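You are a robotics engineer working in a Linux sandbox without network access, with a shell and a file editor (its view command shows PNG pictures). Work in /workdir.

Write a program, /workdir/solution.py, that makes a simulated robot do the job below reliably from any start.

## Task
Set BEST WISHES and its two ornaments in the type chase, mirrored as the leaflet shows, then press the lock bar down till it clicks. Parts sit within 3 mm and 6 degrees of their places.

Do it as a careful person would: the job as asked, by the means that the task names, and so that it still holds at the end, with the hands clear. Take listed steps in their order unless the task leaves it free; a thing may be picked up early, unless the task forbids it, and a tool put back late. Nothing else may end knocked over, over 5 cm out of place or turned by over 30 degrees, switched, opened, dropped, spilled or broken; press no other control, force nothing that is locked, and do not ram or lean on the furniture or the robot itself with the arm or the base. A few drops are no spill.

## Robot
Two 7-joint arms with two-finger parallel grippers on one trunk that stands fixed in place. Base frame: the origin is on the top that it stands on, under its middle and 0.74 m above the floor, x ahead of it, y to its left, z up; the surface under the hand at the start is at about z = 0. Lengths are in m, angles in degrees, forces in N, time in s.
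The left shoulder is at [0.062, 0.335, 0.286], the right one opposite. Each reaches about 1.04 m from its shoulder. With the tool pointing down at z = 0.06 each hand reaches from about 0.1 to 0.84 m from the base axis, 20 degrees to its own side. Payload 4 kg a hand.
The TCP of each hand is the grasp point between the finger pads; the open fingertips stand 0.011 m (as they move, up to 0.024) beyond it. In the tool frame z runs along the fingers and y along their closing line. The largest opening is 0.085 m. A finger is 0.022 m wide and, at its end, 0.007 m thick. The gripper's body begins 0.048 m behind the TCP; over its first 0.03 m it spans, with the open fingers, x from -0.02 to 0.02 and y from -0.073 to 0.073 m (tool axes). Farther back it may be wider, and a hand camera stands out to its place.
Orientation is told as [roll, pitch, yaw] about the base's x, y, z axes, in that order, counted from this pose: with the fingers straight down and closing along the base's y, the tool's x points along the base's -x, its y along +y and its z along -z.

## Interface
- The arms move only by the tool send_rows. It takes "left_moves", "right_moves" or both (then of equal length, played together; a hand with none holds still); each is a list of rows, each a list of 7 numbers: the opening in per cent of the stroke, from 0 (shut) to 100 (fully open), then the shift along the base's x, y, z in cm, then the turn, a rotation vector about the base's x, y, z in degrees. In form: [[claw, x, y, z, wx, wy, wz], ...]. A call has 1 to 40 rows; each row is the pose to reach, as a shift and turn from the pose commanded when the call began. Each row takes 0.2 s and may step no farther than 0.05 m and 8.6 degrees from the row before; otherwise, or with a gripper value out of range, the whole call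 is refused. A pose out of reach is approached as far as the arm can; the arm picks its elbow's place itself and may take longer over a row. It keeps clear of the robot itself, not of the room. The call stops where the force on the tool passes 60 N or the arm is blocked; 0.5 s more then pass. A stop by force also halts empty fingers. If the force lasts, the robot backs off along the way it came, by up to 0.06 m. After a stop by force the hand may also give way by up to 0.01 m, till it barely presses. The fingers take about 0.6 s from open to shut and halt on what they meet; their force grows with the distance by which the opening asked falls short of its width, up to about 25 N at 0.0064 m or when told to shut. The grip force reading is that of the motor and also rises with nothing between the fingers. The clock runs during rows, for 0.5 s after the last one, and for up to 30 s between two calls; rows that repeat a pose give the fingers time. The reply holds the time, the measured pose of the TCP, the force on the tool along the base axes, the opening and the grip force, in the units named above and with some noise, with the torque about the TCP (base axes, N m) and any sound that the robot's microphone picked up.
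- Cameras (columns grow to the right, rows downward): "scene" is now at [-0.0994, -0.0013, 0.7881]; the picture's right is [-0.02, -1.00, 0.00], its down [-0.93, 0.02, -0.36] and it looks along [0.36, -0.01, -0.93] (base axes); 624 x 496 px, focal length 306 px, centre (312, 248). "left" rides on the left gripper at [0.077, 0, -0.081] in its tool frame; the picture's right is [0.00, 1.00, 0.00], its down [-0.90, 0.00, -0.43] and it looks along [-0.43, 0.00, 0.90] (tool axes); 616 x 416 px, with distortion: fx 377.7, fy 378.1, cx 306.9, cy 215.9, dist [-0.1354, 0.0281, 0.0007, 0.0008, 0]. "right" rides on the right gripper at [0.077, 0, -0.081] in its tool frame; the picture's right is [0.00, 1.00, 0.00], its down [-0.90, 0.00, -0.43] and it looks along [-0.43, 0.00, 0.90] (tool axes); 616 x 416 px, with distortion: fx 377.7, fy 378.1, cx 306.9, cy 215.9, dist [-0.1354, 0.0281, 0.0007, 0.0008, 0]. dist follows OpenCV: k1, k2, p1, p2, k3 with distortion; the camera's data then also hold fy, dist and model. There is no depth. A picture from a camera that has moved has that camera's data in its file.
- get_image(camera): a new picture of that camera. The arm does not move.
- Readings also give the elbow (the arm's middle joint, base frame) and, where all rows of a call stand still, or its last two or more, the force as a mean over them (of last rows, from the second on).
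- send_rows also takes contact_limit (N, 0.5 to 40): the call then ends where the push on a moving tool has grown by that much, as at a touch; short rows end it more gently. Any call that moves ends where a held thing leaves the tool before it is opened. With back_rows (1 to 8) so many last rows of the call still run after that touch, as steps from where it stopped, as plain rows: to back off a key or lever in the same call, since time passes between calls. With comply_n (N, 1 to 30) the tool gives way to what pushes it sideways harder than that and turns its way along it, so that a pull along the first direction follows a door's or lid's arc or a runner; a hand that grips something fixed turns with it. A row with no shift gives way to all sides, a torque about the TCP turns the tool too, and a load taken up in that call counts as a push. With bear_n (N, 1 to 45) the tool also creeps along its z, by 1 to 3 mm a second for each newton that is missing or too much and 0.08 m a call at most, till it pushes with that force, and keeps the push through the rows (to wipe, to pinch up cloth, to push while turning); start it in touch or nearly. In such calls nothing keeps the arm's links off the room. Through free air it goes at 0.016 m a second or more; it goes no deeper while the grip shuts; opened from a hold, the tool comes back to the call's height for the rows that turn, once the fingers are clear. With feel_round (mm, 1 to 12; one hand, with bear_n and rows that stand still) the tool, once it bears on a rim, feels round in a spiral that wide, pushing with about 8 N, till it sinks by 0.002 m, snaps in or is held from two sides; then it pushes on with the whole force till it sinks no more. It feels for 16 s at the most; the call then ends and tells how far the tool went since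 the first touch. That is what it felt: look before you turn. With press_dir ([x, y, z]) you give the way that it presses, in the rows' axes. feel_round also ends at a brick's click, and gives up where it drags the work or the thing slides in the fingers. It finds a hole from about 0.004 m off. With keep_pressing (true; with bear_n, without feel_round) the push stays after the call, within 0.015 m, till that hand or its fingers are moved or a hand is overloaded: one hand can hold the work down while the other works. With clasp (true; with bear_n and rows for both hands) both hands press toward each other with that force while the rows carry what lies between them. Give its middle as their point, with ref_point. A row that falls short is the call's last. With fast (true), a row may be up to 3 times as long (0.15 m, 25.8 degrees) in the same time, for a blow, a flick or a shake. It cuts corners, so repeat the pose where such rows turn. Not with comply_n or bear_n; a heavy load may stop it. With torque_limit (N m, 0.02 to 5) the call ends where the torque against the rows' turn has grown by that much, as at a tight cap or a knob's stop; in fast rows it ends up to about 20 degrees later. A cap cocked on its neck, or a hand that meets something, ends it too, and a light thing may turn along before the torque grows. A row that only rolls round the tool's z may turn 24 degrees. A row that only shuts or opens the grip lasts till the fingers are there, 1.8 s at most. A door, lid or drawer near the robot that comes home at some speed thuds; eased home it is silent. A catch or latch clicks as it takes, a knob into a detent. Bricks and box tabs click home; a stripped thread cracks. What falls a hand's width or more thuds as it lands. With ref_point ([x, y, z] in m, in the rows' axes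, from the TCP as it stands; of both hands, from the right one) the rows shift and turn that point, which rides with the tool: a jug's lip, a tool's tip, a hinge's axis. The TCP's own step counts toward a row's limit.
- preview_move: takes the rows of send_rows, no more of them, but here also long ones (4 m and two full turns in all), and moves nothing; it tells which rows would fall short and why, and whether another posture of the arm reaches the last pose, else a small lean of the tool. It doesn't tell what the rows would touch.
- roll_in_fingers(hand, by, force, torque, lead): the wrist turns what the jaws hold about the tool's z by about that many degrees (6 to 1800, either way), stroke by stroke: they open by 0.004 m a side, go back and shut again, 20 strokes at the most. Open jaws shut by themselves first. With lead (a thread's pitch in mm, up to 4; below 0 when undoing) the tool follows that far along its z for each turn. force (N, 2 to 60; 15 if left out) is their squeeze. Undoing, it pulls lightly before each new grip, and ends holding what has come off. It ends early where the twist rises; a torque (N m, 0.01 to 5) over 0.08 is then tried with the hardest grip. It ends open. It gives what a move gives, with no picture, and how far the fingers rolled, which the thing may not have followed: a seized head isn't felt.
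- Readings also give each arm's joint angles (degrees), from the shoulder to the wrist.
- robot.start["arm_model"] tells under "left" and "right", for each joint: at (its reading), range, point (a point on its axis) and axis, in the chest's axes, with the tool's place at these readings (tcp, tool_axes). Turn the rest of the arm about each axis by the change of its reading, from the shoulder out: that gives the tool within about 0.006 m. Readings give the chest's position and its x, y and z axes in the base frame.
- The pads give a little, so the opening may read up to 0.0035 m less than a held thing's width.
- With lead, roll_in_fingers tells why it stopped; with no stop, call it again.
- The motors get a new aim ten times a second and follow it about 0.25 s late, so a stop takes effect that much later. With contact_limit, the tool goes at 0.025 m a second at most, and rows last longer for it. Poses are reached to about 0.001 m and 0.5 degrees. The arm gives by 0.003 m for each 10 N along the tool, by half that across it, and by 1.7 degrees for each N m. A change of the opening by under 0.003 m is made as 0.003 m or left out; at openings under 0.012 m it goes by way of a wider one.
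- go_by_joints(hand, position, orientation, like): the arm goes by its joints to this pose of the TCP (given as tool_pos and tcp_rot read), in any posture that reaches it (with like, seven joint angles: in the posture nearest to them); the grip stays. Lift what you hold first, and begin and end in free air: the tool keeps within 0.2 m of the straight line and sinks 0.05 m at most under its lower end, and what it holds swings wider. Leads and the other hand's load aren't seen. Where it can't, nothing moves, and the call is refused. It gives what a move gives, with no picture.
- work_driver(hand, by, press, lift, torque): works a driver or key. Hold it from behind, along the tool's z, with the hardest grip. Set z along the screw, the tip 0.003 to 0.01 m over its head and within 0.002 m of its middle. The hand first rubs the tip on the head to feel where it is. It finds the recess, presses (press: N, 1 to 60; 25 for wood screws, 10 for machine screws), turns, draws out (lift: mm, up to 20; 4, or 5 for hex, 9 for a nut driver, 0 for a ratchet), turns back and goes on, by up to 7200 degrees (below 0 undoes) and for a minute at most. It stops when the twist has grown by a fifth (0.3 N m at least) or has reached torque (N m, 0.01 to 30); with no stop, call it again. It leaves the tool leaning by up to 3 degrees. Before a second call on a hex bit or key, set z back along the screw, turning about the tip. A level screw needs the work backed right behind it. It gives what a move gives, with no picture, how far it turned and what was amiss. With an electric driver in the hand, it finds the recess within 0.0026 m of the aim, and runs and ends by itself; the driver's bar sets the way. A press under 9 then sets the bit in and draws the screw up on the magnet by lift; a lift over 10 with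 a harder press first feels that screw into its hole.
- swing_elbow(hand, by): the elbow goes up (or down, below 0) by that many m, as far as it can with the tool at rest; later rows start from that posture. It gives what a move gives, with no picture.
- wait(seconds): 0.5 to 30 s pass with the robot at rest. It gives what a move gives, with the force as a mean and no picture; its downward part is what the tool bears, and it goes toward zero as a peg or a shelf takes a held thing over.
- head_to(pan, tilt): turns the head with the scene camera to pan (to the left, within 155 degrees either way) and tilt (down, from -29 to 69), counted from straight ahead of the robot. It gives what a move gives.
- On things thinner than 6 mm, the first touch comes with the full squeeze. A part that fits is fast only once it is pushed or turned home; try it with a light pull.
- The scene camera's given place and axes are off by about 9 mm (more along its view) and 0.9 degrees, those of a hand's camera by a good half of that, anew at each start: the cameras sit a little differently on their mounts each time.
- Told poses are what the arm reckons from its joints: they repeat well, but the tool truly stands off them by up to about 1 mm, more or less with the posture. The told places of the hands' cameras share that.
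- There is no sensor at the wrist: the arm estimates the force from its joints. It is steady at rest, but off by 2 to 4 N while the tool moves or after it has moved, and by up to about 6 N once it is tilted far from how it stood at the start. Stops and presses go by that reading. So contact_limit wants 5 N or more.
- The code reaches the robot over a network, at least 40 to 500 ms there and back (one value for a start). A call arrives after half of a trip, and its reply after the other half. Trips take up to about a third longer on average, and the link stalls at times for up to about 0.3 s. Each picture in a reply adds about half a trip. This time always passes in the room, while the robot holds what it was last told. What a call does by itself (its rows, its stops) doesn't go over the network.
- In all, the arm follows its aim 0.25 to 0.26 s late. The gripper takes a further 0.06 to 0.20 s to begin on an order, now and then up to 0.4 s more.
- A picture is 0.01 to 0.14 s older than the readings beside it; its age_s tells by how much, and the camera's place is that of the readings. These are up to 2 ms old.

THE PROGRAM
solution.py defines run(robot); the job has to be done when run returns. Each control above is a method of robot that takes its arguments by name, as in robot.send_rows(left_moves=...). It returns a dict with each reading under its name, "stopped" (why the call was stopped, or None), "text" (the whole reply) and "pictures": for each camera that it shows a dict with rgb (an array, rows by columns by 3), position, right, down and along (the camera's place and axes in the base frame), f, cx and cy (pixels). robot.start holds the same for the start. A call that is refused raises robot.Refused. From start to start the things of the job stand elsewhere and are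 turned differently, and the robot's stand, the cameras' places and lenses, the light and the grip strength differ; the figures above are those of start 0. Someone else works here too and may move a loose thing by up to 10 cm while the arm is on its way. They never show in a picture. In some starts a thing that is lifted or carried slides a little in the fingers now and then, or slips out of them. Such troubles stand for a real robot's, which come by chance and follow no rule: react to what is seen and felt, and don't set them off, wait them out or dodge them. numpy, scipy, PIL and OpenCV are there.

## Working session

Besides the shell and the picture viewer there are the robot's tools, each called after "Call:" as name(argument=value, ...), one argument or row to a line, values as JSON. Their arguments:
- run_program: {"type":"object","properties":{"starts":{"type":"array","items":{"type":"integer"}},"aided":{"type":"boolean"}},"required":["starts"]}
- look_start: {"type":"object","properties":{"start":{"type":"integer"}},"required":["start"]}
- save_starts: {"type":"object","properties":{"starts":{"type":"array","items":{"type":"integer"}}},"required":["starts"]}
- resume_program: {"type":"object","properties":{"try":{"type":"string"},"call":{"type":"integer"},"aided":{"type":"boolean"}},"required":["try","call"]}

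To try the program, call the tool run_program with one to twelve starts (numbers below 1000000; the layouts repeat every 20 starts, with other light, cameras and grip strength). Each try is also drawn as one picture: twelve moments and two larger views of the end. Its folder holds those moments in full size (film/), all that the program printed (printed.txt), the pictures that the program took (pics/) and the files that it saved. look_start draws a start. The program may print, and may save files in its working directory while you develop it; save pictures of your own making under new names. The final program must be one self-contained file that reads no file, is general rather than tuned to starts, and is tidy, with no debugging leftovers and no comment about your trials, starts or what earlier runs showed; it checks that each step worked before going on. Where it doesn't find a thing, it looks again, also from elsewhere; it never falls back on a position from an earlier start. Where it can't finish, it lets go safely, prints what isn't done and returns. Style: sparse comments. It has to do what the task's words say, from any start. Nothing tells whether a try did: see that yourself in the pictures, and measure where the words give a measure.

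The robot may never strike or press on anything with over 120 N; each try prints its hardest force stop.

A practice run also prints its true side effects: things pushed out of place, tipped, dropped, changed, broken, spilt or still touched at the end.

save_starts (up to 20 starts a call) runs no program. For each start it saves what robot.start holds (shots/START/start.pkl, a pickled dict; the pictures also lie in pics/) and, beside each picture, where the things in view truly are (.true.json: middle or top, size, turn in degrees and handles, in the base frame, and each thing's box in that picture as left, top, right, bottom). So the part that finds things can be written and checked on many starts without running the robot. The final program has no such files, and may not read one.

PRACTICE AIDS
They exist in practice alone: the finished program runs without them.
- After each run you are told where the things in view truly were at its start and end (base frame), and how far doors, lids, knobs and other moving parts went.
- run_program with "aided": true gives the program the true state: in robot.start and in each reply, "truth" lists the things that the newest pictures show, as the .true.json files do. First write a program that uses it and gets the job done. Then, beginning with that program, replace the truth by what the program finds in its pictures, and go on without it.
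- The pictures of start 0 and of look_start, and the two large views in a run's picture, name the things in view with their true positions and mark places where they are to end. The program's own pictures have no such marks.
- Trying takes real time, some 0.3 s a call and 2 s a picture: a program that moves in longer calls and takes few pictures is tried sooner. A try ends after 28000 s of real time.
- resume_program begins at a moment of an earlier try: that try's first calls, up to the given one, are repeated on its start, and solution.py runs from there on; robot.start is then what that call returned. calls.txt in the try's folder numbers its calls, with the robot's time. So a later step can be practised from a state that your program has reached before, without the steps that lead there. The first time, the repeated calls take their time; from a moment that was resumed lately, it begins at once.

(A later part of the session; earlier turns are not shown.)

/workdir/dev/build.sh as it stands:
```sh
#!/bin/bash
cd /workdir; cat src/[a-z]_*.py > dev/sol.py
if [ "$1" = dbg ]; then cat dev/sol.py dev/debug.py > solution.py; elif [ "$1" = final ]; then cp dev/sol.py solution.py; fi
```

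Call:
run_program(
  starts=[9,2,15,17,4,11],
  aided=true,
)

```text
start 9: the program ran to its end; ended at 444 s after 289 calls; force stops 0; side effects: none; picture: runs/025_start9/film.png
truly, at the start (base frame, m): type chase middle [0.205, 0.151, 0.01], turned -72.0 degrees; heart ornament block middle [0.275, -0.125, 0.016], turned -90.0 degrees; letter t block middle [0.205, 0.357, 0.016], turned -90.0 degrees; letter s block middle [0.205, -0.23, 0.016], turned -90.0 degrees; letter e block middle [0.275, 0.303, 0.016], turned -90.0 degrees; letter b block middle [0.205, 0.411, 0.016], turned -90.0 degrees; daisy ornament block middle [0.275, -0.18, 0.016], turned -90.0 degrees; letter s block middle [0.275, 0.357, 0.016], turned -90.0 degrees; letter e block middle [0.275, -0.23, 0.016], turned -90.0 degrees; letter h block middle [0.205, -0.125, 0.016], turned -90.0 degrees; letter s block middle [0.275, 0.411, 0.016], turned -90.0 degrees; letter i block middle [0.205, 0.303, 0.016], turned -90.0 degrees; letter w block middle [0.205, -0.18, 0.016], turned -90.0 degrees; lock bar middle [0.24, -0.274, 0.02], turned -90.0 degrees; type leaflet middle [0.493, 0.057, 0.133], turned -89.0 degrees; linen tub middle [0.35, -0.47, 0.035], turned -90.0 degrees
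truly, at the end (base frame, m): type chase middle [0.205, 0.151, 0.01], turned -72.0 degrees; heart ornament block middle [0.209, 0.215, 0.022], turned -72.0 degrees; letter t block middle [0.215, 0.196, 0.022], turned -72.0 degrees; letter s block middle [0.221, 0.179, 0.022], turned -72.0 degrees; letter e block middle [0.226, 0.161, 0.022], turned -72.0 degrees; letter b block middle [0.232, 0.143, 0.022], turned -72.0 degrees; daisy ornament block middle [0.239, 0.123, 0.022], turned -72.0 degrees; letter s block middle [0.165, 0.202, 0.022], turned -72.0 degrees; letter e block middle [0.17, 0.185, 0.022], turned -72.0 degrees; letter h block middle [0.176, 0.166, 0.022], turned -72.0 degrees; letter s block middle [0.182, 0.147, 0.022], turned -72.0 degrees; letter i block middle [0.188, 0.131, 0.022], turned -72.0 degrees; letter w block middle [0.195, 0.112, 0.022], turned -72.0 degrees; lock bar middle [0.225, 0.093, 0.026], turned -72.0 degrees
The forme is set and the bar has clicked.

start 2: the program ran to its end; ended at 477 s after 295 calls; force stops 0; side effects: none; picture: runs/025_start2/film.png
truly, at the start (base frame, m): type chase middle [0.233, 0.049, 0.01], turned -104.0 degrees; heart ornament block middle [0.275, -0.225, 0.016], turned -90.0 degrees; letter t block middle [0.205, 0.257, 0.016], turned -90.0 degrees; letter s block middle [0.205, -0.33, 0.016], turned -90.0 degrees; letter e block middle [0.275, 0.203, 0.016], turned -90.0 degrees; letter b block middle [0.205, 0.311, 0.016], turned -90.0 degrees; daisy ornament block middle [0.275, -0.28, 0.016], turned -90.0 degrees; letter s block middle [0.275, 0.257, 0.016], turned -90.0 degrees; letter e block middle [0.275, -0.33, 0.016], turned -90.0 degrees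; letter h block middle [0.205, -0.225, 0.016], turned -90.0 degrees; letter s block middle [0.275, 0.311, 0.016], turned -90.0 degrees; letter i block middle [0.205, 0.203, 0.016], turned -90.0 degrees; letter w block middle [0.205, -0.28, 0.016], turned -90.0 degrees; lock bar middle [0.24, -0.374, 0.02], turned -90.0 degrees; type leaflet middle [0.496, -0.028, 0.133], turned -85.0 degrees; linen tub middle [0.35, -0.57, 0.035], turned -90.0 degrees
truly, at the end (base frame, m): type chase middle [0.233, 0.049, 0.01], turned -104.0 degrees; heart ornament block middle [0.27, 0.102, 0.022], turned -104.0 degrees; letter t block middle [0.266, 0.083, 0.022], turned -104.0 degrees; letter s block middle [0.261, 0.064, 0.022], turned -104.0 degrees; letter e block middle [0.257, 0.047, 0.022], turned -104.0 degrees; letter b block middle [0.251, 0.028, 0.022], turned -104.0 degrees; daisy ornament block middle [0.246, 0.008, 0.022], turned -105.0 degrees; letter s block middle [0.226, 0.115, 0.022], turned -104.0 degrees; letter e block middle [0.222, 0.097, 0.022], turned -104.0 degrees; letter h block middle [0.217, 0.078, 0.022], turned -104.0 degrees; letter s block middle [0.212, 0.058, 0.022], turned -104.0 degrees; letter i block middle [0.208, 0.043, 0.022], turned -105.0 degrees; letter w block middle [0.203, 0.022, 0.022], turned -105.0 degrees; lock bar middle [0.218, -0.01, 0.026], turned -105.0 degrees
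The forme is set and the bar has clicked.

start 15: the program ran to its end; ended at 441 s after 285 calls; force stops 0; side effects: none; picture: runs/025_start15/film.png
truly, at the start (base frame, m): type chase middle [0.22, 0.146, 0.01], turned -98.0 degrees; heart ornament block middle [0.278, -0.129, 0.016], turned -93.0 degrees; letter t block middle [0.205, 0.357, 0.016], turned -90.0 degrees; letter s block middle [0.203, -0.231, 0.016], turned -93.0 degrees; letter e block middle [0.275, 0.303, 0.016], turned -90.0 degrees; letter b block middle [0.205, 0.411, 0.016], turned -90.0 degrees; daisy ornament block middle [0.276, -0.184, 0.016], turned -93.0 degrees; letter s block middle [0.275, 0.357, 0.016], turned -90.0 degrees; letter e block middle [0.273, -0.234, 0.016], turned -93.0 degrees; letter h block middle [0.209, -0.126, 0.016], turned -93.0 degrees; letter s block middle [0.275, 0.411, 0.016], turned -90.0 degrees; letter i block middle [0.205, 0.303, 0.016], turned -90.0 degrees; letter w block middle [0.206, -0.181, 0.016], turned -93.0 degrees; lock bar middle [0.236, -0.276, 0.02], turned -93.0 degrees; type leaflet middle [0.515, 0.059, 0.133], turned -87.0 degrees; linen tub middle [0.35, -0.47, 0.035], turned -90.0 degrees
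truly, at the end (base frame, m): type chase middle [0.22, 0.146, 0.01], turned -98.0 degrees; heart ornament block middle [0.252, 0.202, 0.022], turned -98.0 degrees; letter t block middle [0.249, 0.182, 0.022], turned -98.0 degrees; letter s block middle [0.246, 0.164, 0.022], turned -98.0 degrees; letter e block middle [0.244, 0.146, 0.022], turned -98.0 degrees; letter b block middle [0.241, 0.127, 0.022], turned -98.0 degrees; daisy ornament block middle [0.238, 0.106, 0.022], turned -98.0 degrees; letter s block middle [0.207, 0.21, 0.022], turned -98.0 degrees; letter e block middle [0.204, 0.192, 0.022], turned -98.0 degrees; letter h block middle [0.201, 0.172, 0.022], turned -98.0 degrees; letter s block middle [0.199, 0.152, 0.022], turned -98.0 degrees; letter i block middle [0.196, 0.136, 0.022], turned -98.0 degrees; letter w block middle [0.193, 0.115, 0.022], turned -98.0 degrees; lock bar middle [0.212, 0.085, 0.026], turned -98.0 degrees
The forme is set and the bar has clicked.

start 17: the program ran to its end; ended at 490 s after 299 calls; force stops 0; side effects: none; picture: runs/025_start17/film.png
truly, at the start (base frame, m): type chase middle [0.242, 0.146, 0.01], turned -94.0 degrees; heart ornament block middle [0.275, -0.125, 0.016], turned -90.0 degrees; letter t block middle [0.205, 0.357, 0.016], turned -90.0 degrees; letter s block middle [0.205, -0.23, 0.016], turned -90.0 degrees; letter e block middle [0.275, 0.303, 0.016], turned -90.0 degrees; letter b block middle [0.205, 0.411, 0.016], turned -90.0 degrees; daisy ornament block middle [0.275, -0.18, 0.016], turned -90.0 degrees; letter s block middle [0.275, 0.357, 0.016], turned -90.0 degrees; letter e block middle [0.275, -0.23, 0.016], turned -90.0 degrees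; letter h block middle [0.205, -0.125, 0.016], turned -90.0 degrees; letter s block middle [0.275, 0.411, 0.016], turned -90.0 degrees; letter i block middle [0.205, 0.303, 0.016], turned -90.0 degrees; letter w block middle [0.205, -0.18, 0.016], turned -90.0 degrees; lock bar middle [0.24, -0.274, 0.02], turned -90.0 degrees; type leaflet middle [0.519, 0.061, 0.133], turned -80.0 degrees; linen tub middle [0.35, -0.47, 0.035], turned -90.0 degrees
truly, at the end (base frame, m): type chase middle [0.189, 0.064, 0.01], turned -95.0 degrees; heart ornament block middle [0.217, 0.122, 0.022], turned -95.0 degrees; letter t block middle [0.215, 0.102, 0.022], turned -95.0 degrees; letter s block middle [0.214, 0.084, 0.022], turned -95.0 degrees; letter e block middle [0.212, 0.066, 0.022], turned -95.0 degrees; letter b block middle [0.211, 0.047, 0.022], turned -95.0 degrees; daisy ornament block middle [0.208, 0.025, 0.022], turned -95.0 degrees; letter s block middle [0.172, 0.128, 0.022], turned -95.0 degrees; letter e block middle [0.169, 0.11, 0.022], turned -95.0 degrees; letter h block middle [0.168, 0.09, 0.022], turned -95.0 degrees; letter s block middle [0.166, 0.069, 0.022], turned -95.0 degrees; letter i block middle [0.165, 0.053, 0.022], turned -95.0 degrees; letter w block middle [0.163, 0.032, 0.022], turned -95.0 degrees; lock bar middle [0.184, 0.003, 0.026], turned -95.0 degrees
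The forme is set and the bar has clicked.

start 4: the program ran to its end; ended at 528 s after 291 calls; force stops 0; side effects: none; picture: runs/025_start4/film.png
truly, at the start (base frame, m): type chase middle [0.255, 0.099, 0.01], turned -86.0 degrees; heart ornament block middle [0.319, -0.174, 0.016], turned -88.0 degrees; letter t block middle [0.255, 0.307, 0.016], turned -90.0 degrees; letter s block middle [0.252, -0.281, 0.016], turned -88.0 degrees; letter e block middle [0.325, 0.253, 0.016], turned -90.0 degrees; letter b block middle [0.255, 0.361, 0.016], turned -90.0 degrees; daisy ornament block middle [0.321, -0.229, 0.016], turned -88.0 degrees; letter s block middle [0.325, 0.307, 0.016], turned -90.0 degrees; letter e block middle [0.322, -0.279, 0.016], turned -88.0 degrees; letter h block middle [0.249, -0.177, 0.016], turned -88.0 degrees; letter s block middle [0.325, 0.361, 0.016], turned -90.0 degrees; letter i block middle [0.255, 0.253, 0.016], turned -90.0 degrees; letter w block middle [0.251, -0.232, 0.016], turned -88.0 degrees; lock bar middle [0.289, -0.324, 0.02], turned -88.0 degrees; type leaflet middle [0.57, 0.0, 0.133], turned -89.0 degrees; cream napkin middle [0.363, -0.531, 0.028], its own corners [[0.467, -0.483, 0.015], [0.466, -0.555, 0.005], [0.266, -0.599, 0.049], [0.332, -0.457, 0.005]], 28% lying open
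truly, at the end (base frame, m): type chase middle [0.209, 0.026, 0.01], turned -86.0 degrees; heart ornament block middle [0.228, 0.088, 0.022], turned -86.0 degrees; letter t block middle [0.23, 0.068, 0.022], turned -86.0 degrees; letter s block middle [0.231, 0.049, 0.022], turned -86.0 degrees; letter e block middle [0.232, 0.031, 0.022], turned -86.0 degrees; letter b block middle [0.233, 0.012, 0.022], turned -86.0 degrees; daisy ornament block middle [0.235, -0.009, 0.022], turned -86.0 degrees; letter s block middle [0.182, 0.086, 0.022], turned -86.0 degrees; letter e block middle [0.184, 0.068, 0.022], turned -86.0 degrees; letter h block middle [0.185, 0.048, 0.022], turned -86.0 degrees; letter s block middle [0.186, 0.027, 0.022], turned -86.0 degrees; letter i block middle [0.187, 0.011, 0.022], turned -86.0 degrees; letter w block middle [0.189, -0.01, 0.022], turned -86.0 degrees; lock bar middle [0.214, -0.035, 0.026], turned -85.0 degrees
The forme is set and the bar has clicked.

start 11: the program ran to its end; ended at 462 s after 301 calls; force stops 0; side effects: none; picture: runs/025_start11/film.png
truly, at the start (base frame, m): type chase middle [0.268, 0.09, 0.01], turned -82.0 degrees; heart ornament block middle [0.325, -0.175, 0.016], turned -90.0 degrees; letter t block middle [0.255, 0.307, 0.016], turned -90.0 degrees; letter s block middle [0.255, -0.28, 0.016], turned -90.0 degrees; letter e block middle [0.325, 0.253, 0.016], turned -90.0 degrees; letter b block middle [0.255, 0.361, 0.016], turned -90.0 degrees; daisy ornament block middle [0.325, -0.23, 0.016], turned -90.0 degrees; letter s block middle [0.325, 0.307, 0.016], turned -90.0 degrees; letter e block middle [0.325, -0.28, 0.016], turned -90.0 degrees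; letter h block middle [0.255, -0.175, 0.016], turned -90.0 degrees; letter s block middle [0.325, 0.361, 0.016], turned -90.0 degrees; letter i block middle [0.255, 0.253, 0.016], turned -90.0 degrees; letter w block middle [0.255, -0.23, 0.016], turned -90.0 degrees; lock bar middle [0.29, -0.324, 0.02], turned -90.0 degrees; type leaflet middle [0.551, -0.006, 0.133], turned -98.0 degrees; linen tub middle [0.4, -0.52, 0.035], turned -90.0 degrees
truly, at the end (base frame, m): type chase middle [0.203, 0.103, 0.01], turned -81.0 degrees; heart ornament block middle [0.216, 0.166, 0.022], turned -81.0 degrees; letter t block middle [0.219, 0.146, 0.022], turned -81.0 degrees; letter s block middle [0.222, 0.128, 0.022], turned -81.0 degrees; letter e block middle [0.224, 0.11, 0.022], turned -81.0 degrees; letter b block middle [0.227, 0.091, 0.022], turned -81.0 degrees; daisy ornament block middle [0.231, 0.07, 0.022], turned -81.0 degrees; letter s block middle [0.171, 0.16, 0.022], turned -81.0 degrees; letter e block middle [0.173, 0.142, 0.022], turned -81.0 degrees; letter h block middle [0.176, 0.123, 0.022], turned -81.0 degrees; letter s block middle [0.179, 0.102, 0.022], turned -81.0 degrees; letter i block middle [0.181, 0.087, 0.022], turned -82.0 degrees; letter w block middle [0.185, 0.066, 0.022], turned -82.0 degrees; lock bar middle [0.212, 0.043, 0.026], turned -81.0 degrees
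The forme is set and the bar has clicked.
```

```bash
cd /workdir; for s in 9 2 15 17 4 11; do echo "== $s"; grep -E "^(DRAG|SLID|PUT_BACK|SEEK)|ROUNDABOUT|stopped|slide_chase.* n[0-9][0-9]|PREVIEW" runs/025_start$s/log.txt | grep -v "insert<" | cut -c1-270; done; grep -A12 "^SLIDE" runs/025_start9/log.txt | cut -c1-250;  grep -A12 "^SLIDE" runs/025_start2/log.txt | cut -c1-250
```

```text
== 9
DRAG at 6 (207.0 149.8 0.0|-71.7 t0.0) -> (132.7 75.6 0.0|-71.7 t0.0)
SLIDE (207.0 149.8 0.0|-71.7 t0.0) -> (132.7 75.6 0.0|-71.7 t0.0)
SLID right (207.0 149.8 0.0|-71.7 t0.0)
DRAGGED (207.0 149.8 0.0|-71.7 t0.0)
== 2
DRAG at 9 (232.7 49.3 0.0|-104.5 t0.0) -> (132.4 18.1 0.0|-104.5 t0.0)
SLIDE (232.7 49.3 0.0|-104.5 t0.0) -> (132.4 18.1 0.0|-104.5 t0.0)
SLID left (232.7 49.3 0.0|-104.5 t0.0)
DRAGGED (232.7 49.3 0.0|-104.5 t0.0)
== 15
SEEK S
DRAG at 6 (220.5 143.6 0.0|-98.2 t0.0) -> (144.1 71.5 0.0|-98.2 t0.0)
SLIDE (220.5 143.6 0.0|-98.2 t0.0) -> (144.1 71.5 0.0|-98.2 t0.0)
SLID right (220.5 143.6 0.0|-98.2 t0.0)
DRAGGED (220.5 143.6 0.0|-98.2 t0.0)
== 17
DRAG at 0 (241.3 145.8 0.0|-93.6 t0.0) -> (183.5 58.2 0.0|-93.6 t0.0)
SLIDE (241.3 145.8 0.0|-93.6 t0.0) -> (183.5 58.2 0.0|-93.6 t0.0)
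   95 visit<slide_chase (256.3 63.1 68.9|-3.7 t0.2) n14 e [0.3 0.3 1.3] F [ 2.  -2.4  1.1] w35.6 
   104 slide_chase (200.0 -19.1 35.9|-4.6 t0.7) n22 e [ 1.7  5.7 -1.7] F [6.1 6.4 0.5] w17.5 
SLID left (188.5 64.5 0.0|-94.9 t0.0)
DRAGGED (188.5 64.5 0.0|-94.9 t0.0)
== 4
DRAG at 9 (253.3 97.0 0.0|-85.9 t0.0) -> (206.8 2.9 0.0|-85.9 t0.0)
SLIDE (253.3 97.0 0.0|-85.9 t0.0) -> (206.8 2.9 0.0|-85.9 t0.0)
   387 slide_chase (166.2 -21.7 39.0|94.4 t1.1) n23 e [2.6 8.7 1.4] F [ 2.5 10.5 -1.4] w18.8 
SLID right (208.0 24.3 0.0|-85.5 t0.0)
DRAGGED (208.0 24.3 0.0|-85.5 t0.0)
== 11
DRAG at 3 (269.0 90.4 0.0|-81.6 t0.0) -> (165.5 107.9 0.0|-81.6 t0.0)
SLIDE (269.0 90.4 0.0|-81.6 t0.0) -> (165.5 107.9 0.0|-81.6 t0.0)
   197 slide_chase (127.7 99.6 39.1|97.8 t1.3) n23 e [ 7.2 -1.7  1.5] F [14.6 -3.7  4.8] w18.8 
SLID right (173.2 103.3 0.0|-82.0 t0.0)
DRAGGED (173.2 103.3 0.0|-82.0 t0.0)
SLIDE (173.5 103.1 0.0|-82.1 t0.0) -> (213.5 103.1 0.0|-82.1 t0.0)
SLID right (204.6 103.4 0.0|-81.0 t0.0)
SLIDE (207.0 149.8 0.0|-71.7 t0.0) -> (132.7 75.6 0.0|-71.7 t0.0)
SLID right (207.0 149.8 0.0|-71.7 t0.0)
DRAGGED (207.0 149.8 0.0|-71.7 t0.0)
PLAN right span 25.0 opening 41.0
PICK S(276.8 356.0 4.3|-89.8 t0.0)
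   246 visit<pick<h (276.9 337.5 67.3|90.4 t17.2) n9 e [ 0.  -0.3  0.2] F [0.8 0.2 0.4] w40.7 
   pic 44 pick<h<set_part
   fit pick<h<set_part S (276.8 356.0 4.5|-90.1 t0.0) agree 0.93/68
   247 pick<h<set_part (276.7 339.6 61.8|89.7 t17.1) n2 e [-0.   0.2  0.2] F [ 0.4 -0.3  0.3] w40.7 
   249 pick<h<set_part (276.5 345.4 41.8|89.9 t17.1) n7 e [-0.2  0.1 -0.6] F [ 0.8  0.1 -0.2] w40.7 
   251 grip<pick<h (276.3 345.6 42.4|90.0 t16.8) n1 e [-0.2  0.2  0.6] F [0.8 0.4 0.8] w24.8 
   252 pick<h<set_part (276.6 345.5 80.3|89.9 t16.7) n4 e [ 0.3 -0.1 -0.6] F [ 0.8 -0.2  0.5] w24.8 
   255 align<insert<set_part (171.3 184.2 81.8|108.3 t17.1) n9 e [ 0.3 -0.4  0.9] F [-0.1  0.2  0.1] w24.8 
SLIDE (232.7 49.3 0.0|-104.5 t0.0) -> (132.4 18.1 0.0|-104.5 t0.0)
SLID left (232.7 49.3 0.0|-104.5 t0.0)
DRAGGED (232.7 49.3 0.0|-104.5 t0.0)
   355 stand_by<use<feasible (216.3 76.2 149.1|-104.7 t0.6) n3 e [-0.5 -0.4 -0.9] F [-1.   0.9 -0.9] w33.6 
PLAN right span 25.0 opening 41.0
PICK S(274.7 310.1 4.0|-89.8 t0.0)
   369 visit<pick<h (275.5 306.0 65.2|90.2 t0.0) n9 e [ 0.7 -0.6 -0.5] F [-0.2  0.6  0.9] w40.9 
   pic 56 pick<h<set_part
   fit pick<h<set_part S (274.3 309.8 3.8|-90.4 t0.0) agree 0.92/65
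   370 pick<h<set_part (274.1 306.8 59.4|89.7 t0.1) n2 e [-0.2  0.5 -0.1] F [-0.6  0.8  1.6] w40.9 
   372 pick<h<set_part (274.0 306.6 39.0|89.2 t0.0) n6 e [-0.3  0.4 -0.5] F [-1.6  1.5  0.3] w40.9 
   373 grip<pick<h (274.0 306.7 39.4|89.2 t0.0) n1 e [0.  0.1 0.4] F [-1.6  1.6  0.6] w24.8 
   375 pick<h<set_part (273.9 306.1 79.3|89.2 t0.0) n4 e [-0.1 -0.6  0.7] F [0.  1.3 0.4] w24.8 
```

```bash
cd /workdir; dev/build.sh final; awk 'length>120' solution.py; wc solution.py; python3 - <<'EOF'
import ast,re
s=open('solution.py').read(); t=ast.parse(s)
names=[n.name for n in ast.walk(t) if isinstance(n,(ast.FunctionDef,ast.ClassDef))]
for n in t.body:
    if isinstance(n,ast.Assign):
        names+=[x.id for tg in n.targets for x in ast.walk(tg) if isinstance(x,ast.Name)]
    if isinstance(n,(ast.Import,ast.ImportFrom)): names+=[a.asname or a.name for a in n.names]
print([n for n in names if len(re.findall(r'\b'+n+r'\b',s))<2])
EOF
grep -nE "open\(|truth|pickle|print\(|#" solution.py | cut -c1-170; python3 -m pyflakes solution.py 2>&1 | head; cp solution.py dev/final_v2.py; rm -rf dev/src_v5; cp -r src dev/src_v5
```

```text
 1289  7976 60433 solution.py
['run']
16:# The forme as the leaflet shows it, from the closed end of the chase to the bar.
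26:# Outlines of the raised, mirrored faces: x,y in 0.1 mm; ' / ' begins a hole.
46:# What falls off across an edge; UNTINTED is a grey thing before a backdrop of any colour.
53:# ---- geometry ----
125:# ---- edge models: rows of (middle, half tangent, direction in which the colour falls off, colour) ----
230:# ---- pictures ----
405:# ---- parts that have fallen and may lie any way ----
547:# ---- the arms ----
684:# ---- ways to hold a part ----
686:# grasp is the hand in the part's frame; rest is where the hand puts the part down, None if it goes into the chase.
771:# ---- the job ----
834:    # -- looking --
996:    # -- handling --
1280:        print('The forme is set and the bar has clicked.')
1282:            print('Not seen in place at the end: %s.' % ', '.join(doubtful))
1285:        print('Stopped: %s. Not done: %s.' % (trouble, ', '.join(left) or 'parking the arms'))
1289:            print('The arms could not be parked: %s' % trouble)
python3.13: No module named pyflakes
```

Call:
run_program(
  starts=[61200,61201,61202,61203,61204,61205,61206,61207,61208,61209],
)

```text
start 61200: the program ran to its end; ended at 394 s after 278 calls; force stops 0; side effects: none; picture: runs/026_start61200/film.png
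truly, at the start (base frame, m): type chase middle [0.217, 0.145, 0.01], turned -98.0 degrees; heart ornament block middle [0.275, -0.125, 0.016], turned -90.0 degrees; letter t block middle [0.205, 0.357, 0.016], turned -90.0 degrees; letter s block middle [0.205, -0.23, 0.016], turned -90.0 degrees; letter e block middle [0.275, 0.303, 0.016], turned -90.0 degrees; letter b block middle [0.205, 0.411, 0.016], turned -90.0 degrees; daisy ornament block middle [0.275, -0.18, 0.016], turned -90.0 degrees; letter s block middle [0.275, 0.357, 0.016], turned -90.0 degrees; letter e block middle [0.275, -0.23, 0.016], turned -90.0 degrees; letter h block middle [0.205, -0.125, 0.016], turned -90.0 degrees; letter s block middle [0.275, 0.411, 0.016], turned -90.0 degrees; letter i block middle [0.205, 0.303, 0.016], turned -90.0 degrees; letter w block middle [0.205, -0.18, 0.016], turned -90.0 degrees; lock bar middle [0.24, -0.274, 0.02], turned -90.0 degrees; type leaflet middle [0.515, 0.066, 0.133], turned -98.0 degrees; linen tub middle [0.35, -0.47, 0.035], turned -90.0 degrees
truly, at the end (base frame, m): type chase middle [0.217, 0.145, 0.01], turned -98.0 degrees; heart ornament block middle [0.248, 0.201, 0.022], turned -98.0 degrees; letter t block middle [0.246, 0.181, 0.022], turned -98.0 degrees; letter s block middle [0.243, 0.163, 0.022], turned -98.0 degrees; letter e block middle [0.24, 0.145, 0.022], turned -98.0 degrees; letter b block middle [0.237, 0.126, 0.022], turned -98.0 degrees; daisy ornament block middle [0.235, 0.105, 0.022], turned -98.0 degrees; letter s block middle [0.203, 0.209, 0.022], turned -98.0 degrees; letter e block middle [0.201, 0.191, 0.022], turned -98.0 degrees; letter h block middle [0.198, 0.171, 0.022], turned -98.0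 degrees; letter s block middle [0.195, 0.151, 0.022], turned -98.0 degrees; letter i block middle [0.192, 0.135, 0.022], turned -98.0 degrees; letter w block middle [0.19, 0.114, 0.022], turned -98.0 degrees; lock bar middle [0.209, 0.084, 0.026], turned -98.0 degrees
The forme is set and the bar has clicked.

start 61201: the program ran to its end; ended at 427 s after 284 calls; force stops 0; side effects: none; picture: runs/026_start61201/film.png
truly, at the start (base frame, m): type chase middle [0.27, 0.102, 0.01], turned -102.0 degrees; heart ornament block middle [0.325, -0.175, 0.016], turned -90.0 degrees; letter t block middle [0.255, 0.307, 0.016], turned -90.0 degrees; letter s block middle [0.255, -0.28, 0.016], turned -90.0 degrees; letter e block middle [0.325, 0.253, 0.016], turned -90.0 degrees; letter b block middle [0.255, 0.361, 0.016], turned -90.0 degrees; daisy ornament block middle [0.325, -0.23, 0.016], turned -90.0 degrees; letter s block middle [0.325, 0.307, 0.016], turned -90.0 degrees; letter e block middle [0.325, -0.28, 0.016], turned -90.0 degrees; letter h block middle [0.255, -0.175, 0.016], turned -90.0 degrees; letter s block middle [0.325, 0.361, 0.016], turned -90.0 degrees; letter i block middle [0.255, 0.253, 0.016], turned -90.0 degrees; letter w block middle [0.255, -0.23, 0.016], turned -90.0 degrees; lock bar middle [0.29, -0.324, 0.02], turned -90.0 degrees; type leaflet middle [0.533, 0.0, 0.133], turned -81.0 degrees; linen tub middle [0.4, -0.52, 0.035], turned -90.0 degrees
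truly, at the end (base frame, m): type chase middle [0.27, 0.102, 0.01], turned -102.0 degrees; heart ornament block middle [0.305, 0.156, 0.022], turned -102.0 degrees; letter t block middle [0.301, 0.137, 0.022], turned -102.0 degrees; letter s block middle [0.297, 0.118, 0.022], turned -102.0 degrees; letter e block middle [0.293, 0.101, 0.022], turned -102.0 degrees; letter b block middle [0.289, 0.082, 0.022], turned -102.0 degrees; daisy ornament block middle [0.285, 0.061, 0.022], turned -102.0 degrees; letter s block middle [0.26, 0.167, 0.022], turned -102.0 degrees; letter e block middle [0.256, 0.149, 0.022], turned -102.0 degrees; letter h block middle [0.252, 0.13, 0.022], turned -102.0 degrees; letter s block middle [0.248, 0.11, 0.022], turned -102.0 degrees; letter i block middle [0.245, 0.094, 0.022], turned -102.0 degrees; letter w block middle [0.241, 0.074, 0.022], turned -102.0 degrees; lock bar middle [0.257, 0.042, 0.026], turned -102.0 degrees
The forme is set and the bar has clicked.

start 61202: the program ran to its end; ended at 526 s after 294 calls; force stops 0; side effects: none; picture: runs/026_start61202/film.png
truly, at the start (base frame, m): type chase middle [0.233, 0.049, 0.01], turned -104.0 degrees; heart ornament block middle [0.275, -0.225, 0.016], turned -90.0 degrees; letter t block middle [0.205, 0.257, 0.016], turned -90.0 degrees; letter s block middle [0.205, -0.33, 0.016], turned -90.0 degrees; letter e block middle [0.275, 0.203, 0.016], turned -90.0 degrees; letter b block middle [0.205, 0.311, 0.016], turned -90.0 degrees; daisy ornament block middle [0.275, -0.28, 0.016], turned -90.0 degrees; letter s block middle [0.275, 0.257, 0.016], turned -90.0 degrees; letter e block middle [0.275, -0.33, 0.016], turned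 -90.0 degrees; letter h block middle [0.205, -0.225, 0.016], turned -90.0 degrees; letter s block middle [0.275, 0.311, 0.016], turned -90.0 degrees; letter i block middle [0.205, 0.203, 0.016], turned -90.0 degrees; letter w block middle [0.205, -0.28, 0.016], turned -90.0 degrees; lock bar middle [0.24, -0.374, 0.02], turned -90.0 degrees; type leaflet middle [0.496, -0.027, 0.133], turned -85.0 degrees; linen tub middle [0.35, -0.57, 0.035], turned -90.0 degrees
truly, at the end (base frame, m): type chase middle [0.233, 0.049, 0.01], turned -104.0 degrees; heart ornament block middle [0.271, 0.102, 0.022], turned -104.0 degrees; letter t block middle [0.266, 0.083, 0.022], turned -104.0 degrees; letter s block middle [0.261, 0.064, 0.022], turned -104.0 degrees; letter e block middle [0.257, 0.047, 0.022], turned -104.0 degrees; letter b block middle [0.251, 0.028, 0.022], turned -104.0 degrees; daisy ornament block middle [0.247, 0.007, 0.022], turned -104.0 degrees; letter s block middle [0.226, 0.115, 0.022], turned -104.0 degrees; letter e block middle [0.221, 0.097, 0.022], turned -104.0 degrees; letter h block middle [0.217, 0.078, 0.022], turned -104.0 degrees; letter s block middle [0.211, 0.058, 0.022], turned -104.0 degrees; letter i block middle [0.208, 0.042, 0.022], turned -104.0 degrees; letter w block middle [0.203, 0.022, 0.022], turned -104.0 degrees; lock bar middle [0.218, -0.01, 0.026], turned -104.0 degrees
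The forme is set and the bar has clicked.

start 61203: the program ran to its end; ended at 447 s after 295 calls; force stops 0; side effects: none; picture: runs/026_start61203/film.png
truly, at the start (base frame, m): type chase middle [0.233, 0.084, 0.01], turned -62.0 degrees; heart ornament block middle [0.275, -0.175, 0.016], turned -90.0 degrees; letter t block middle [0.205, 0.307, 0.016], turned -90.0 degrees; letter s block middle [0.205, -0.28, 0.016], turned -90.0 degrees; letter e block middle [0.275, 0.253, 0.016], turned -90.0 degrees; letter b block middle [0.205, 0.361, 0.016], turned -90.0 degrees; daisy ornament block middle [0.275, -0.23, 0.016], turned -90.0 degrees; letter s block middle [0.275, 0.307, 0.016], turned -90.0 degrees; letter e block middle [0.275, -0.28, 0.016], turned -90.0 degrees; letter h block middle [0.205, -0.175, 0.016], turned -90.0 degrees; letter s block middle [0.275, 0.361, 0.016], turned -90.0 degrees; letter i block middle [0.205, 0.253, 0.016], turned -90.0 degrees; letter w block middle [0.205, -0.23, 0.016], turned -90.0 degrees; lock bar middle [0.24, -0.324, 0.02], turned -90.0 degrees; type leaflet middle [0.505, 0.005, 0.133], turned -90.0 degrees; linen tub middle [0.35, -0.52, 0.035], turned -90.0 degrees
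truly, at the end (base frame, m): type chase middle [0.233, 0.084, 0.01], turned -62.0 degrees; heart ornament block middle [0.225, 0.148, 0.022], turned -62.0 degrees; letter t block middle [0.234, 0.13, 0.022], turned -62.0 degrees; letter s block middle [0.243, 0.114, 0.022], turned -62.0 degrees; letter e block middle [0.251, 0.097, 0.022], turned -62.0 degrees; letter b block middle [0.261, 0.081, 0.022], turned -62.0 degrees; daisy ornament block middle [0.271, 0.061, 0.022], turned -62.0 degrees; letter s block middle [0.183, 0.127, 0.022], turned -62.0 degrees; letter e block middle [0.192, 0.111, 0.022], turned -62.0 degrees; letter h block middle [0.201, 0.094, 0.022], turned -62.0 degrees; letter s block middle [0.211, 0.076, 0.022], turned -62.0 degrees; letter i block middle [0.218, 0.061, 0.022], turned -62.0 degrees; letter w block middle [0.229, 0.043, 0.022], turned -62.0 degrees; lock bar middle [0.261, 0.03, 0.026], turned -62.0 degrees
The forme is set and the bar has clicked.

start 61204: the program ran to its end; ended at 457 s after 278 calls; force stops 0; side effects: none; picture: runs/026_start61204/film.png
truly, at the start (base frame, m): type chase middle [0.255, 0.099, 0.01], turned -86.0 degrees; heart ornament block middle [0.319, -0.174, 0.016], turned -88.0 degrees; letter t block middle [0.255, 0.307, 0.016], turned -90.0 degrees; letter s block middle [0.252, -0.281, 0.016], turned -88.0 degrees; letter e block middle [0.325, 0.253, 0.016], turned -90.0 degrees; letter b block middle [0.255, 0.361, 0.016], turned -90.0 degrees; daisy ornament block middle [0.321, -0.229, 0.016], turned -88.0 degrees; letter s block middle [0.325, 0.307, 0.016], turned -90.0 degrees; letter e block middle [0.322, -0.279, 0.016], turned -88.0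 degrees; letter h block middle [0.249, -0.177, 0.016], turned -88.0 degrees; letter s block middle [0.325, 0.361, 0.016], turned -90.0 degrees; letter i block middle [0.255, 0.253, 0.016], turned -90.0 degrees; letter w block middle [0.251, -0.232, 0.016], turned -88.0 degrees; lock bar middle [0.289, -0.324, 0.02], turned -88.0 degrees; type leaflet middle [0.57, 0.0, 0.133], turned -89.0 degrees; cream napkin middle [0.363, -0.531, 0.028], its own corners [[0.467, -0.483, 0.015], [0.466, -0.555, 0.005], [0.266, -0.599, 0.049], [0.332, -0.457, 0.005]], 28% lying open
truly, at the end (base frame, m): type chase middle [0.255, 0.099, 0.01], turned -86.0 degrees; heart ornament block middle [0.273, 0.161, 0.022], turned -86.0 degrees; letter t block middle [0.274, 0.14, 0.022], turned -85.0 degrees; letter s block middle [0.276, 0.122, 0.022], turned -85.0 degrees; letter e block middle [0.277, 0.104, 0.022], turned -85.0 degrees; letter b block middle [0.279, 0.085, 0.022], turned -86.0 degrees; daisy ornament block middle [0.28, 0.063, 0.022], turned -86.0 degrees; letter s block middle [0.227, 0.159, 0.022], turned -86.0 degrees; letter e block middle [0.229, 0.14, 0.022], turned -86.0 degrees; letter h block middle [0.23, 0.121, 0.022], turned -86.0 degrees; letter s block middle [0.232, 0.1, 0.022], turned -86.0 degrees; letter i block middle [0.233, 0.084, 0.022], turned -86.0 degrees; letter w block middle [0.235, 0.063, 0.022], turned -86.0 degrees; lock bar middle [0.259, 0.038, 0.026], turned -86.0 degrees
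The forme is set and the bar has clicked.

start 61205: the program ran to its end; ended at 444 s after 278 calls; force stops 0; side effects: none; picture: runs/026_start61205/film.png
truly, at the start (base frame, m): type chase middle [0.226, 0.163, 0.01], turned -90.0 degrees; heart ornament block middle [0.275, -0.125, 0.016], turned -90.0 degrees; letter t block middle [0.205, 0.357, 0.016], turned -90.0 degrees; letter s block middle [0.205, -0.23, 0.016], turned -90.0 degrees; letter e block middle [0.275, 0.303, 0.016], turned -90.0 degrees; letter b block middle [0.205, 0.411, 0.016], turned -90.0 degrees; daisy ornament block middle [0.275, -0.18, 0.016], turned -90.0 degrees; letter s block middle [0.275, 0.357, 0.016], turned -90.0 degrees; letter e block middle [0.275, -0.23, 0.016], turned -90.0 degrees; letter h block middle [0.205, -0.125, 0.016], turned -90.0 degrees; letter s block middle [0.275, 0.411, 0.016], turned -90.0 degrees; letter i block middle [0.205, 0.303, 0.016], turned -90.0 degrees; letter w block middle [0.205, -0.18, 0.016], turned -90.0 degrees; lock bar middle [0.24, -0.274, 0.02], turned -90.0 degrees; type leaflet middle [0.521, 0.067, 0.133], turned -83.0 degrees; linen tub middle [0.35, -0.47, 0.035], turned -90.0 degrees
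truly, at the end (base frame, m): type chase middle [0.226, 0.163, 0.01], turned -90.0 degrees; heart ornament block middle [0.249, 0.223, 0.022], turned -90.0 degrees; letter t block middle [0.249, 0.203, 0.022], turned -90.0 degrees; letter s block middle [0.249, 0.184, 0.022], turned -90.0 degrees; letter e block middle [0.249, 0.166, 0.022], turned -90.0 degrees; letter b block middle [0.248, 0.147, 0.022], turned -90.0 degrees; daisy ornament block middle [0.248, 0.125, 0.022], turned -90.0 degrees; letter s block middle [0.203, 0.224, 0.022], turned -90.0 degrees; letter e block middle [0.203, 0.206, 0.022], turned -90.0 degrees; letter h block middle [0.203, 0.186, 0.022], turned -90.0 degrees; letter s block middle [0.202, 0.166, 0.022], turned -90.0 degrees; letter i block middle [0.203, 0.15, 0.022], turned -90.0 degrees; letter w block middle [0.203, 0.129, 0.022], turned -90.0 degrees; lock bar middle [0.225, 0.101, 0.026], turned -91.0 degrees
The forme is set and the bar has clicked.

start 61206: the program ran to its end; ended at 408 s after 279 calls; force stops 0; side effects: none; picture: runs/026_start61206/film.png
truly, at the start (base frame, m): type chase middle [0.293, 0.094, 0.01], turned -82.0 degrees; heart ornament block middle [0.325, -0.175, 0.016], turned -90.0 degrees; letter t block middle [0.255, 0.307, 0.016], turned -90.0 degrees; letter s block middle [0.255, -0.28, 0.016], turned -90.0 degrees; letter e block middle [0.325, 0.253, 0.016], turned -90.0 degrees; letter b block middle [0.255, 0.361, 0.016], turned -90.0 degrees; daisy ornament block middle [0.325, -0.23, 0.016], turned -90.0 degrees; letter s block middle [0.325, 0.307, 0.016], turned -90.0 degrees; letter e block middle [0.325, -0.28, 0.016], turned -90.0 degrees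; letter h block middle [0.255, -0.175, 0.016], turned -90.0 degrees; letter s block middle [0.325, 0.361, 0.016], turned -90.0 degrees; letter i block middle [0.255, 0.253, 0.016], turned -90.0 degrees; letter w block middle [0.255, -0.23, 0.016], turned -90.0 degrees; lock bar middle [0.29, -0.324, 0.02], turned -90.0 degrees; type leaflet middle [0.534, 0.016, 0.133], turned -93.0 degrees; linen tub middle [0.4, -0.52, 0.035], turned -90.0 degrees
truly, at the end (base frame, m): type chase middle [0.293, 0.094, 0.01], turned -82.0 degrees; heart ornament block middle [0.307, 0.157, 0.022], turned -82.0 degrees; letter t block middle [0.31, 0.137, 0.022], turned -82.0 degrees; letter s block middle [0.313, 0.119, 0.022], turned -82.0 degrees; letter e block middle [0.315, 0.101, 0.022], turned -82.0 degrees; letter b block middle [0.318, 0.082, 0.022], turned -82.0 degrees; daisy ornament block middle [0.321, 0.061, 0.022], turned -82.0 degrees; letter s block middle [0.262, 0.152, 0.022], turned -82.0 degrees; letter e block middle [0.264, 0.134, 0.022], turned -82.0 degrees; letter h block middle [0.267, 0.114, 0.022], turned -82.0 degrees; letter s block middle [0.27, 0.094, 0.022], turned -82.0 degrees; letter i block middle [0.272, 0.078, 0.022], turned -82.0 degrees; letter w block middle [0.275, 0.057, 0.022], turned -82.0 degrees; lock bar middle [0.302, 0.034, 0.026], turned -82.0 degrees
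The forme is set and the bar has clicked.

start 61207: the program ran to its end; ended at 384 s after 278 calls; force stops 0; side effects: none; picture: runs/026_start61207/film.png
truly, at the start (base frame, m): type chase middle [0.242, 0.158, 0.01], turned -97.0 degrees; heart ornament block middle [0.275, -0.125, 0.016], turned -90.0 degrees; letter t block middle [0.205, 0.357, 0.016], turned -90.0 degrees; letter s block middle [0.205, -0.23, 0.016], turned -90.0 degrees; letter e block middle [0.275, 0.303, 0.016], turned -90.0 degrees; letter b block middle [0.205, 0.411, 0.016], turned -90.0 degrees; daisy ornament block middle [0.275, -0.18, 0.016], turned -90.0 degrees; letter s block middle [0.275, 0.357, 0.016], turned -90.0 degrees; letter e block middle [0.275, -0.23, 0.016], turned -90.0 degrees; letter h block middle [0.205, -0.125, 0.016], turned -90.0 degrees; letter s block middle [0.275, 0.411, 0.016], turned -90.0 degrees; letter i block middle [0.205, 0.303, 0.016], turned -90.0 degrees; letter w block middle [0.205, -0.18, 0.016], turned -90.0 degrees; lock bar middle [0.24, -0.274, 0.02], turned -90.0 degrees; type leaflet middle [0.49, 0.074, 0.133], turned -86.0 degrees; linen tub middle [0.35, -0.47, 0.035], turned -90.0 degrees
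truly, at the end (base frame, m): type chase middle [0.242, 0.158, 0.01], turned -97.0 degrees; heart ornament block middle [0.272, 0.215, 0.022], turned -97.0 degrees; letter t block middle [0.27, 0.195, 0.022], turned -97.0 degrees; letter s block middle [0.268, 0.176, 0.022], turned -97.0 degrees; letter e block middle [0.265, 0.158, 0.022], turned -97.0 degrees; letter b block middle [0.263, 0.139, 0.022], turned -97.0 degrees; daisy ornament block middle [0.261, 0.118, 0.022], turned -97.0 degrees; letter s block middle [0.226, 0.221, 0.022], turned -97.0 degrees; letter e block middle [0.225, 0.203, 0.022], turned -97.0 degrees; letter h block middle [0.222, 0.184, 0.022], turned -97.0 degrees; letter s block middle [0.219, 0.163, 0.022], turned -97.0 degrees; letter i block middle [0.218, 0.147, 0.022], turned -97.0 degrees; letter w block middle [0.216, 0.126, 0.022], turned -97.0 degrees; lock bar middle [0.235, 0.097, 0.026], turned -97.0 degrees
The forme is set and the bar has clicked.

start 61208: the program ran to its end; ended at 375 s after 278 calls; force stops 0; side effects: none; picture: runs/026_start61208/film.png
truly, at the start (base frame, m): type chase middle [0.205, 0.155, 0.01], turned -98.0 degrees; heart ornament block middle [0.275, -0.125, 0.016], turned -90.0 degrees; letter t block middle [0.206, 0.356, 0.016], turned -93.0 degrees; letter s block middle [0.205, -0.23, 0.016], turned -90.0 degrees; letter e block middle [0.274, 0.299, 0.016], turned -93.0 degrees; letter b block middle [0.209, 0.41, 0.016], turned -93.0 degrees; daisy ornament block middle [0.275, -0.18, 0.016], turned -90.0 degrees; letter s block middle [0.276, 0.353, 0.016], turned -93.0 degrees; letter e block middle [0.275, -0.23, 0.016], turned -90.0 degrees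; letter h block middle [0.205, -0.125, 0.016], turned -90.0 degrees; letter s block middle [0.279, 0.407, 0.016], turned -93.0 degrees; letter i block middle [0.204, 0.303, 0.016], turned -93.0 degrees; letter w block middle [0.205, -0.18, 0.016], turned -90.0 degrees; lock bar middle [0.24, -0.274, 0.02], turned -90.0 degrees; type leaflet middle [0.501, 0.041, 0.133], turned -90.0 degrees; linen tub middle [0.35, -0.47, 0.035], turned -90.0 degrees
truly, at the end (base frame, m): type chase middle [0.205, 0.155, 0.01], turned -98.0 degrees; heart ornament block middle [0.237, 0.211, 0.022], turned -98.0 degrees; letter t block middle [0.233, 0.191, 0.022], turned -98.0 degrees; letter s block middle [0.231, 0.173, 0.022], turned -98.0 degrees; letter e block middle [0.229, 0.155, 0.022], turned -98.0 degrees; letter b block middle [0.225, 0.136, 0.022], turned -98.0 degrees; daisy ornament block middle [0.222, 0.115, 0.022], turned -98.0 degrees; letter s block middle [0.191, 0.219, 0.022], turned -98.0 degrees; letter e block middle [0.189, 0.201, 0.022], turned -98.0 degrees; letter h block middle [0.186, 0.181, 0.022], turned -98.0 degrees; letter s block middle [0.182, 0.161, 0.022], turned -98.0 degrees; letter i block middle [0.181, 0.145, 0.022], turned -98.0 degrees; letter w block middle [0.178, 0.124, 0.022], turned -98.0 degrees; lock bar middle [0.197, 0.094, 0.026], turned -98.0 degrees
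The forme is set and the bar has clicked.

start 61209: the program ran to its end; ended at 473 s after 315 calls; force stops 0; side effects: none; picture: runs/026_start61209/film.png
truly, at the start (base frame, m): type chase middle [0.205, 0.151, 0.01], turned -72.0 degrees; heart ornament block middle [0.275, -0.125, 0.016], turned -90.0 degrees; letter t block middle [0.205, 0.357, 0.016], turned -90.0 degrees; letter s block middle [0.205, -0.23, 0.016], turned -90.0 degrees; letter e block middle [0.275, 0.303, 0.016], turned -90.0 degrees; letter b block middle [0.205, 0.411, 0.016], turned -90.0 degrees; daisy ornament block middle [0.275, -0.18, 0.016], turned -90.0 degrees; letter s block middle [0.275, 0.357, 0.016], turned -90.0 degrees; letter e block middle [0.275, -0.23, 0.016], turned -90.0 degrees; letter h block middle [0.205, -0.125, 0.016], turned -90.0 degrees; letter s block middle [0.275, 0.411, 0.016], turned -90.0 degrees; letter i block middle [0.205, 0.303, 0.016], turned -90.0 degrees; letter w block middle [0.205, -0.18, 0.016], turned -90.0 degrees; lock bar middle [0.24, -0.274, 0.02], turned -90.0 degrees; type leaflet middle [0.493, 0.057, 0.133], turned -89.0 degrees; linen tub middle [0.35, -0.47, 0.035], turned -90.0 degrees
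truly, at the end (base frame, m): type chase middle [0.205, 0.151, 0.01], turned -72.0 degrees; heart ornament block middle [0.208, 0.215, 0.022], turned -72.0 degrees; letter t block middle [0.214, 0.196, 0.022], turned -72.0 degrees; letter s block middle [0.22, 0.179, 0.022], turned -72.0 degrees; letter e block middle [0.226, 0.161, 0.022], turned -72.0 degrees; letter b block middle [0.232, 0.143, 0.022], turned -72.0 degrees; daisy ornament block middle [0.239, 0.123, 0.022], turned -72.0 degrees; letter s block middle [0.165, 0.202, 0.022], turned -72.0 degrees; letter e block middle [0.17, 0.185, 0.022], turned -72.0 degrees; letter h block middle [0.177, 0.166, 0.022], turned -72.0 degrees; letter s block middle [0.183, 0.147, 0.022], turned -72.0 degrees; letter i block middle [0.188, 0.131, 0.022], turned -72.0 degrees; letter w block middle [0.195, 0.112, 0.022], turned -72.0 degrees; lock bar middle [0.225, 0.093, 0.026], turned -72.0 degrees
The forme is set and the bar has clicked.
```

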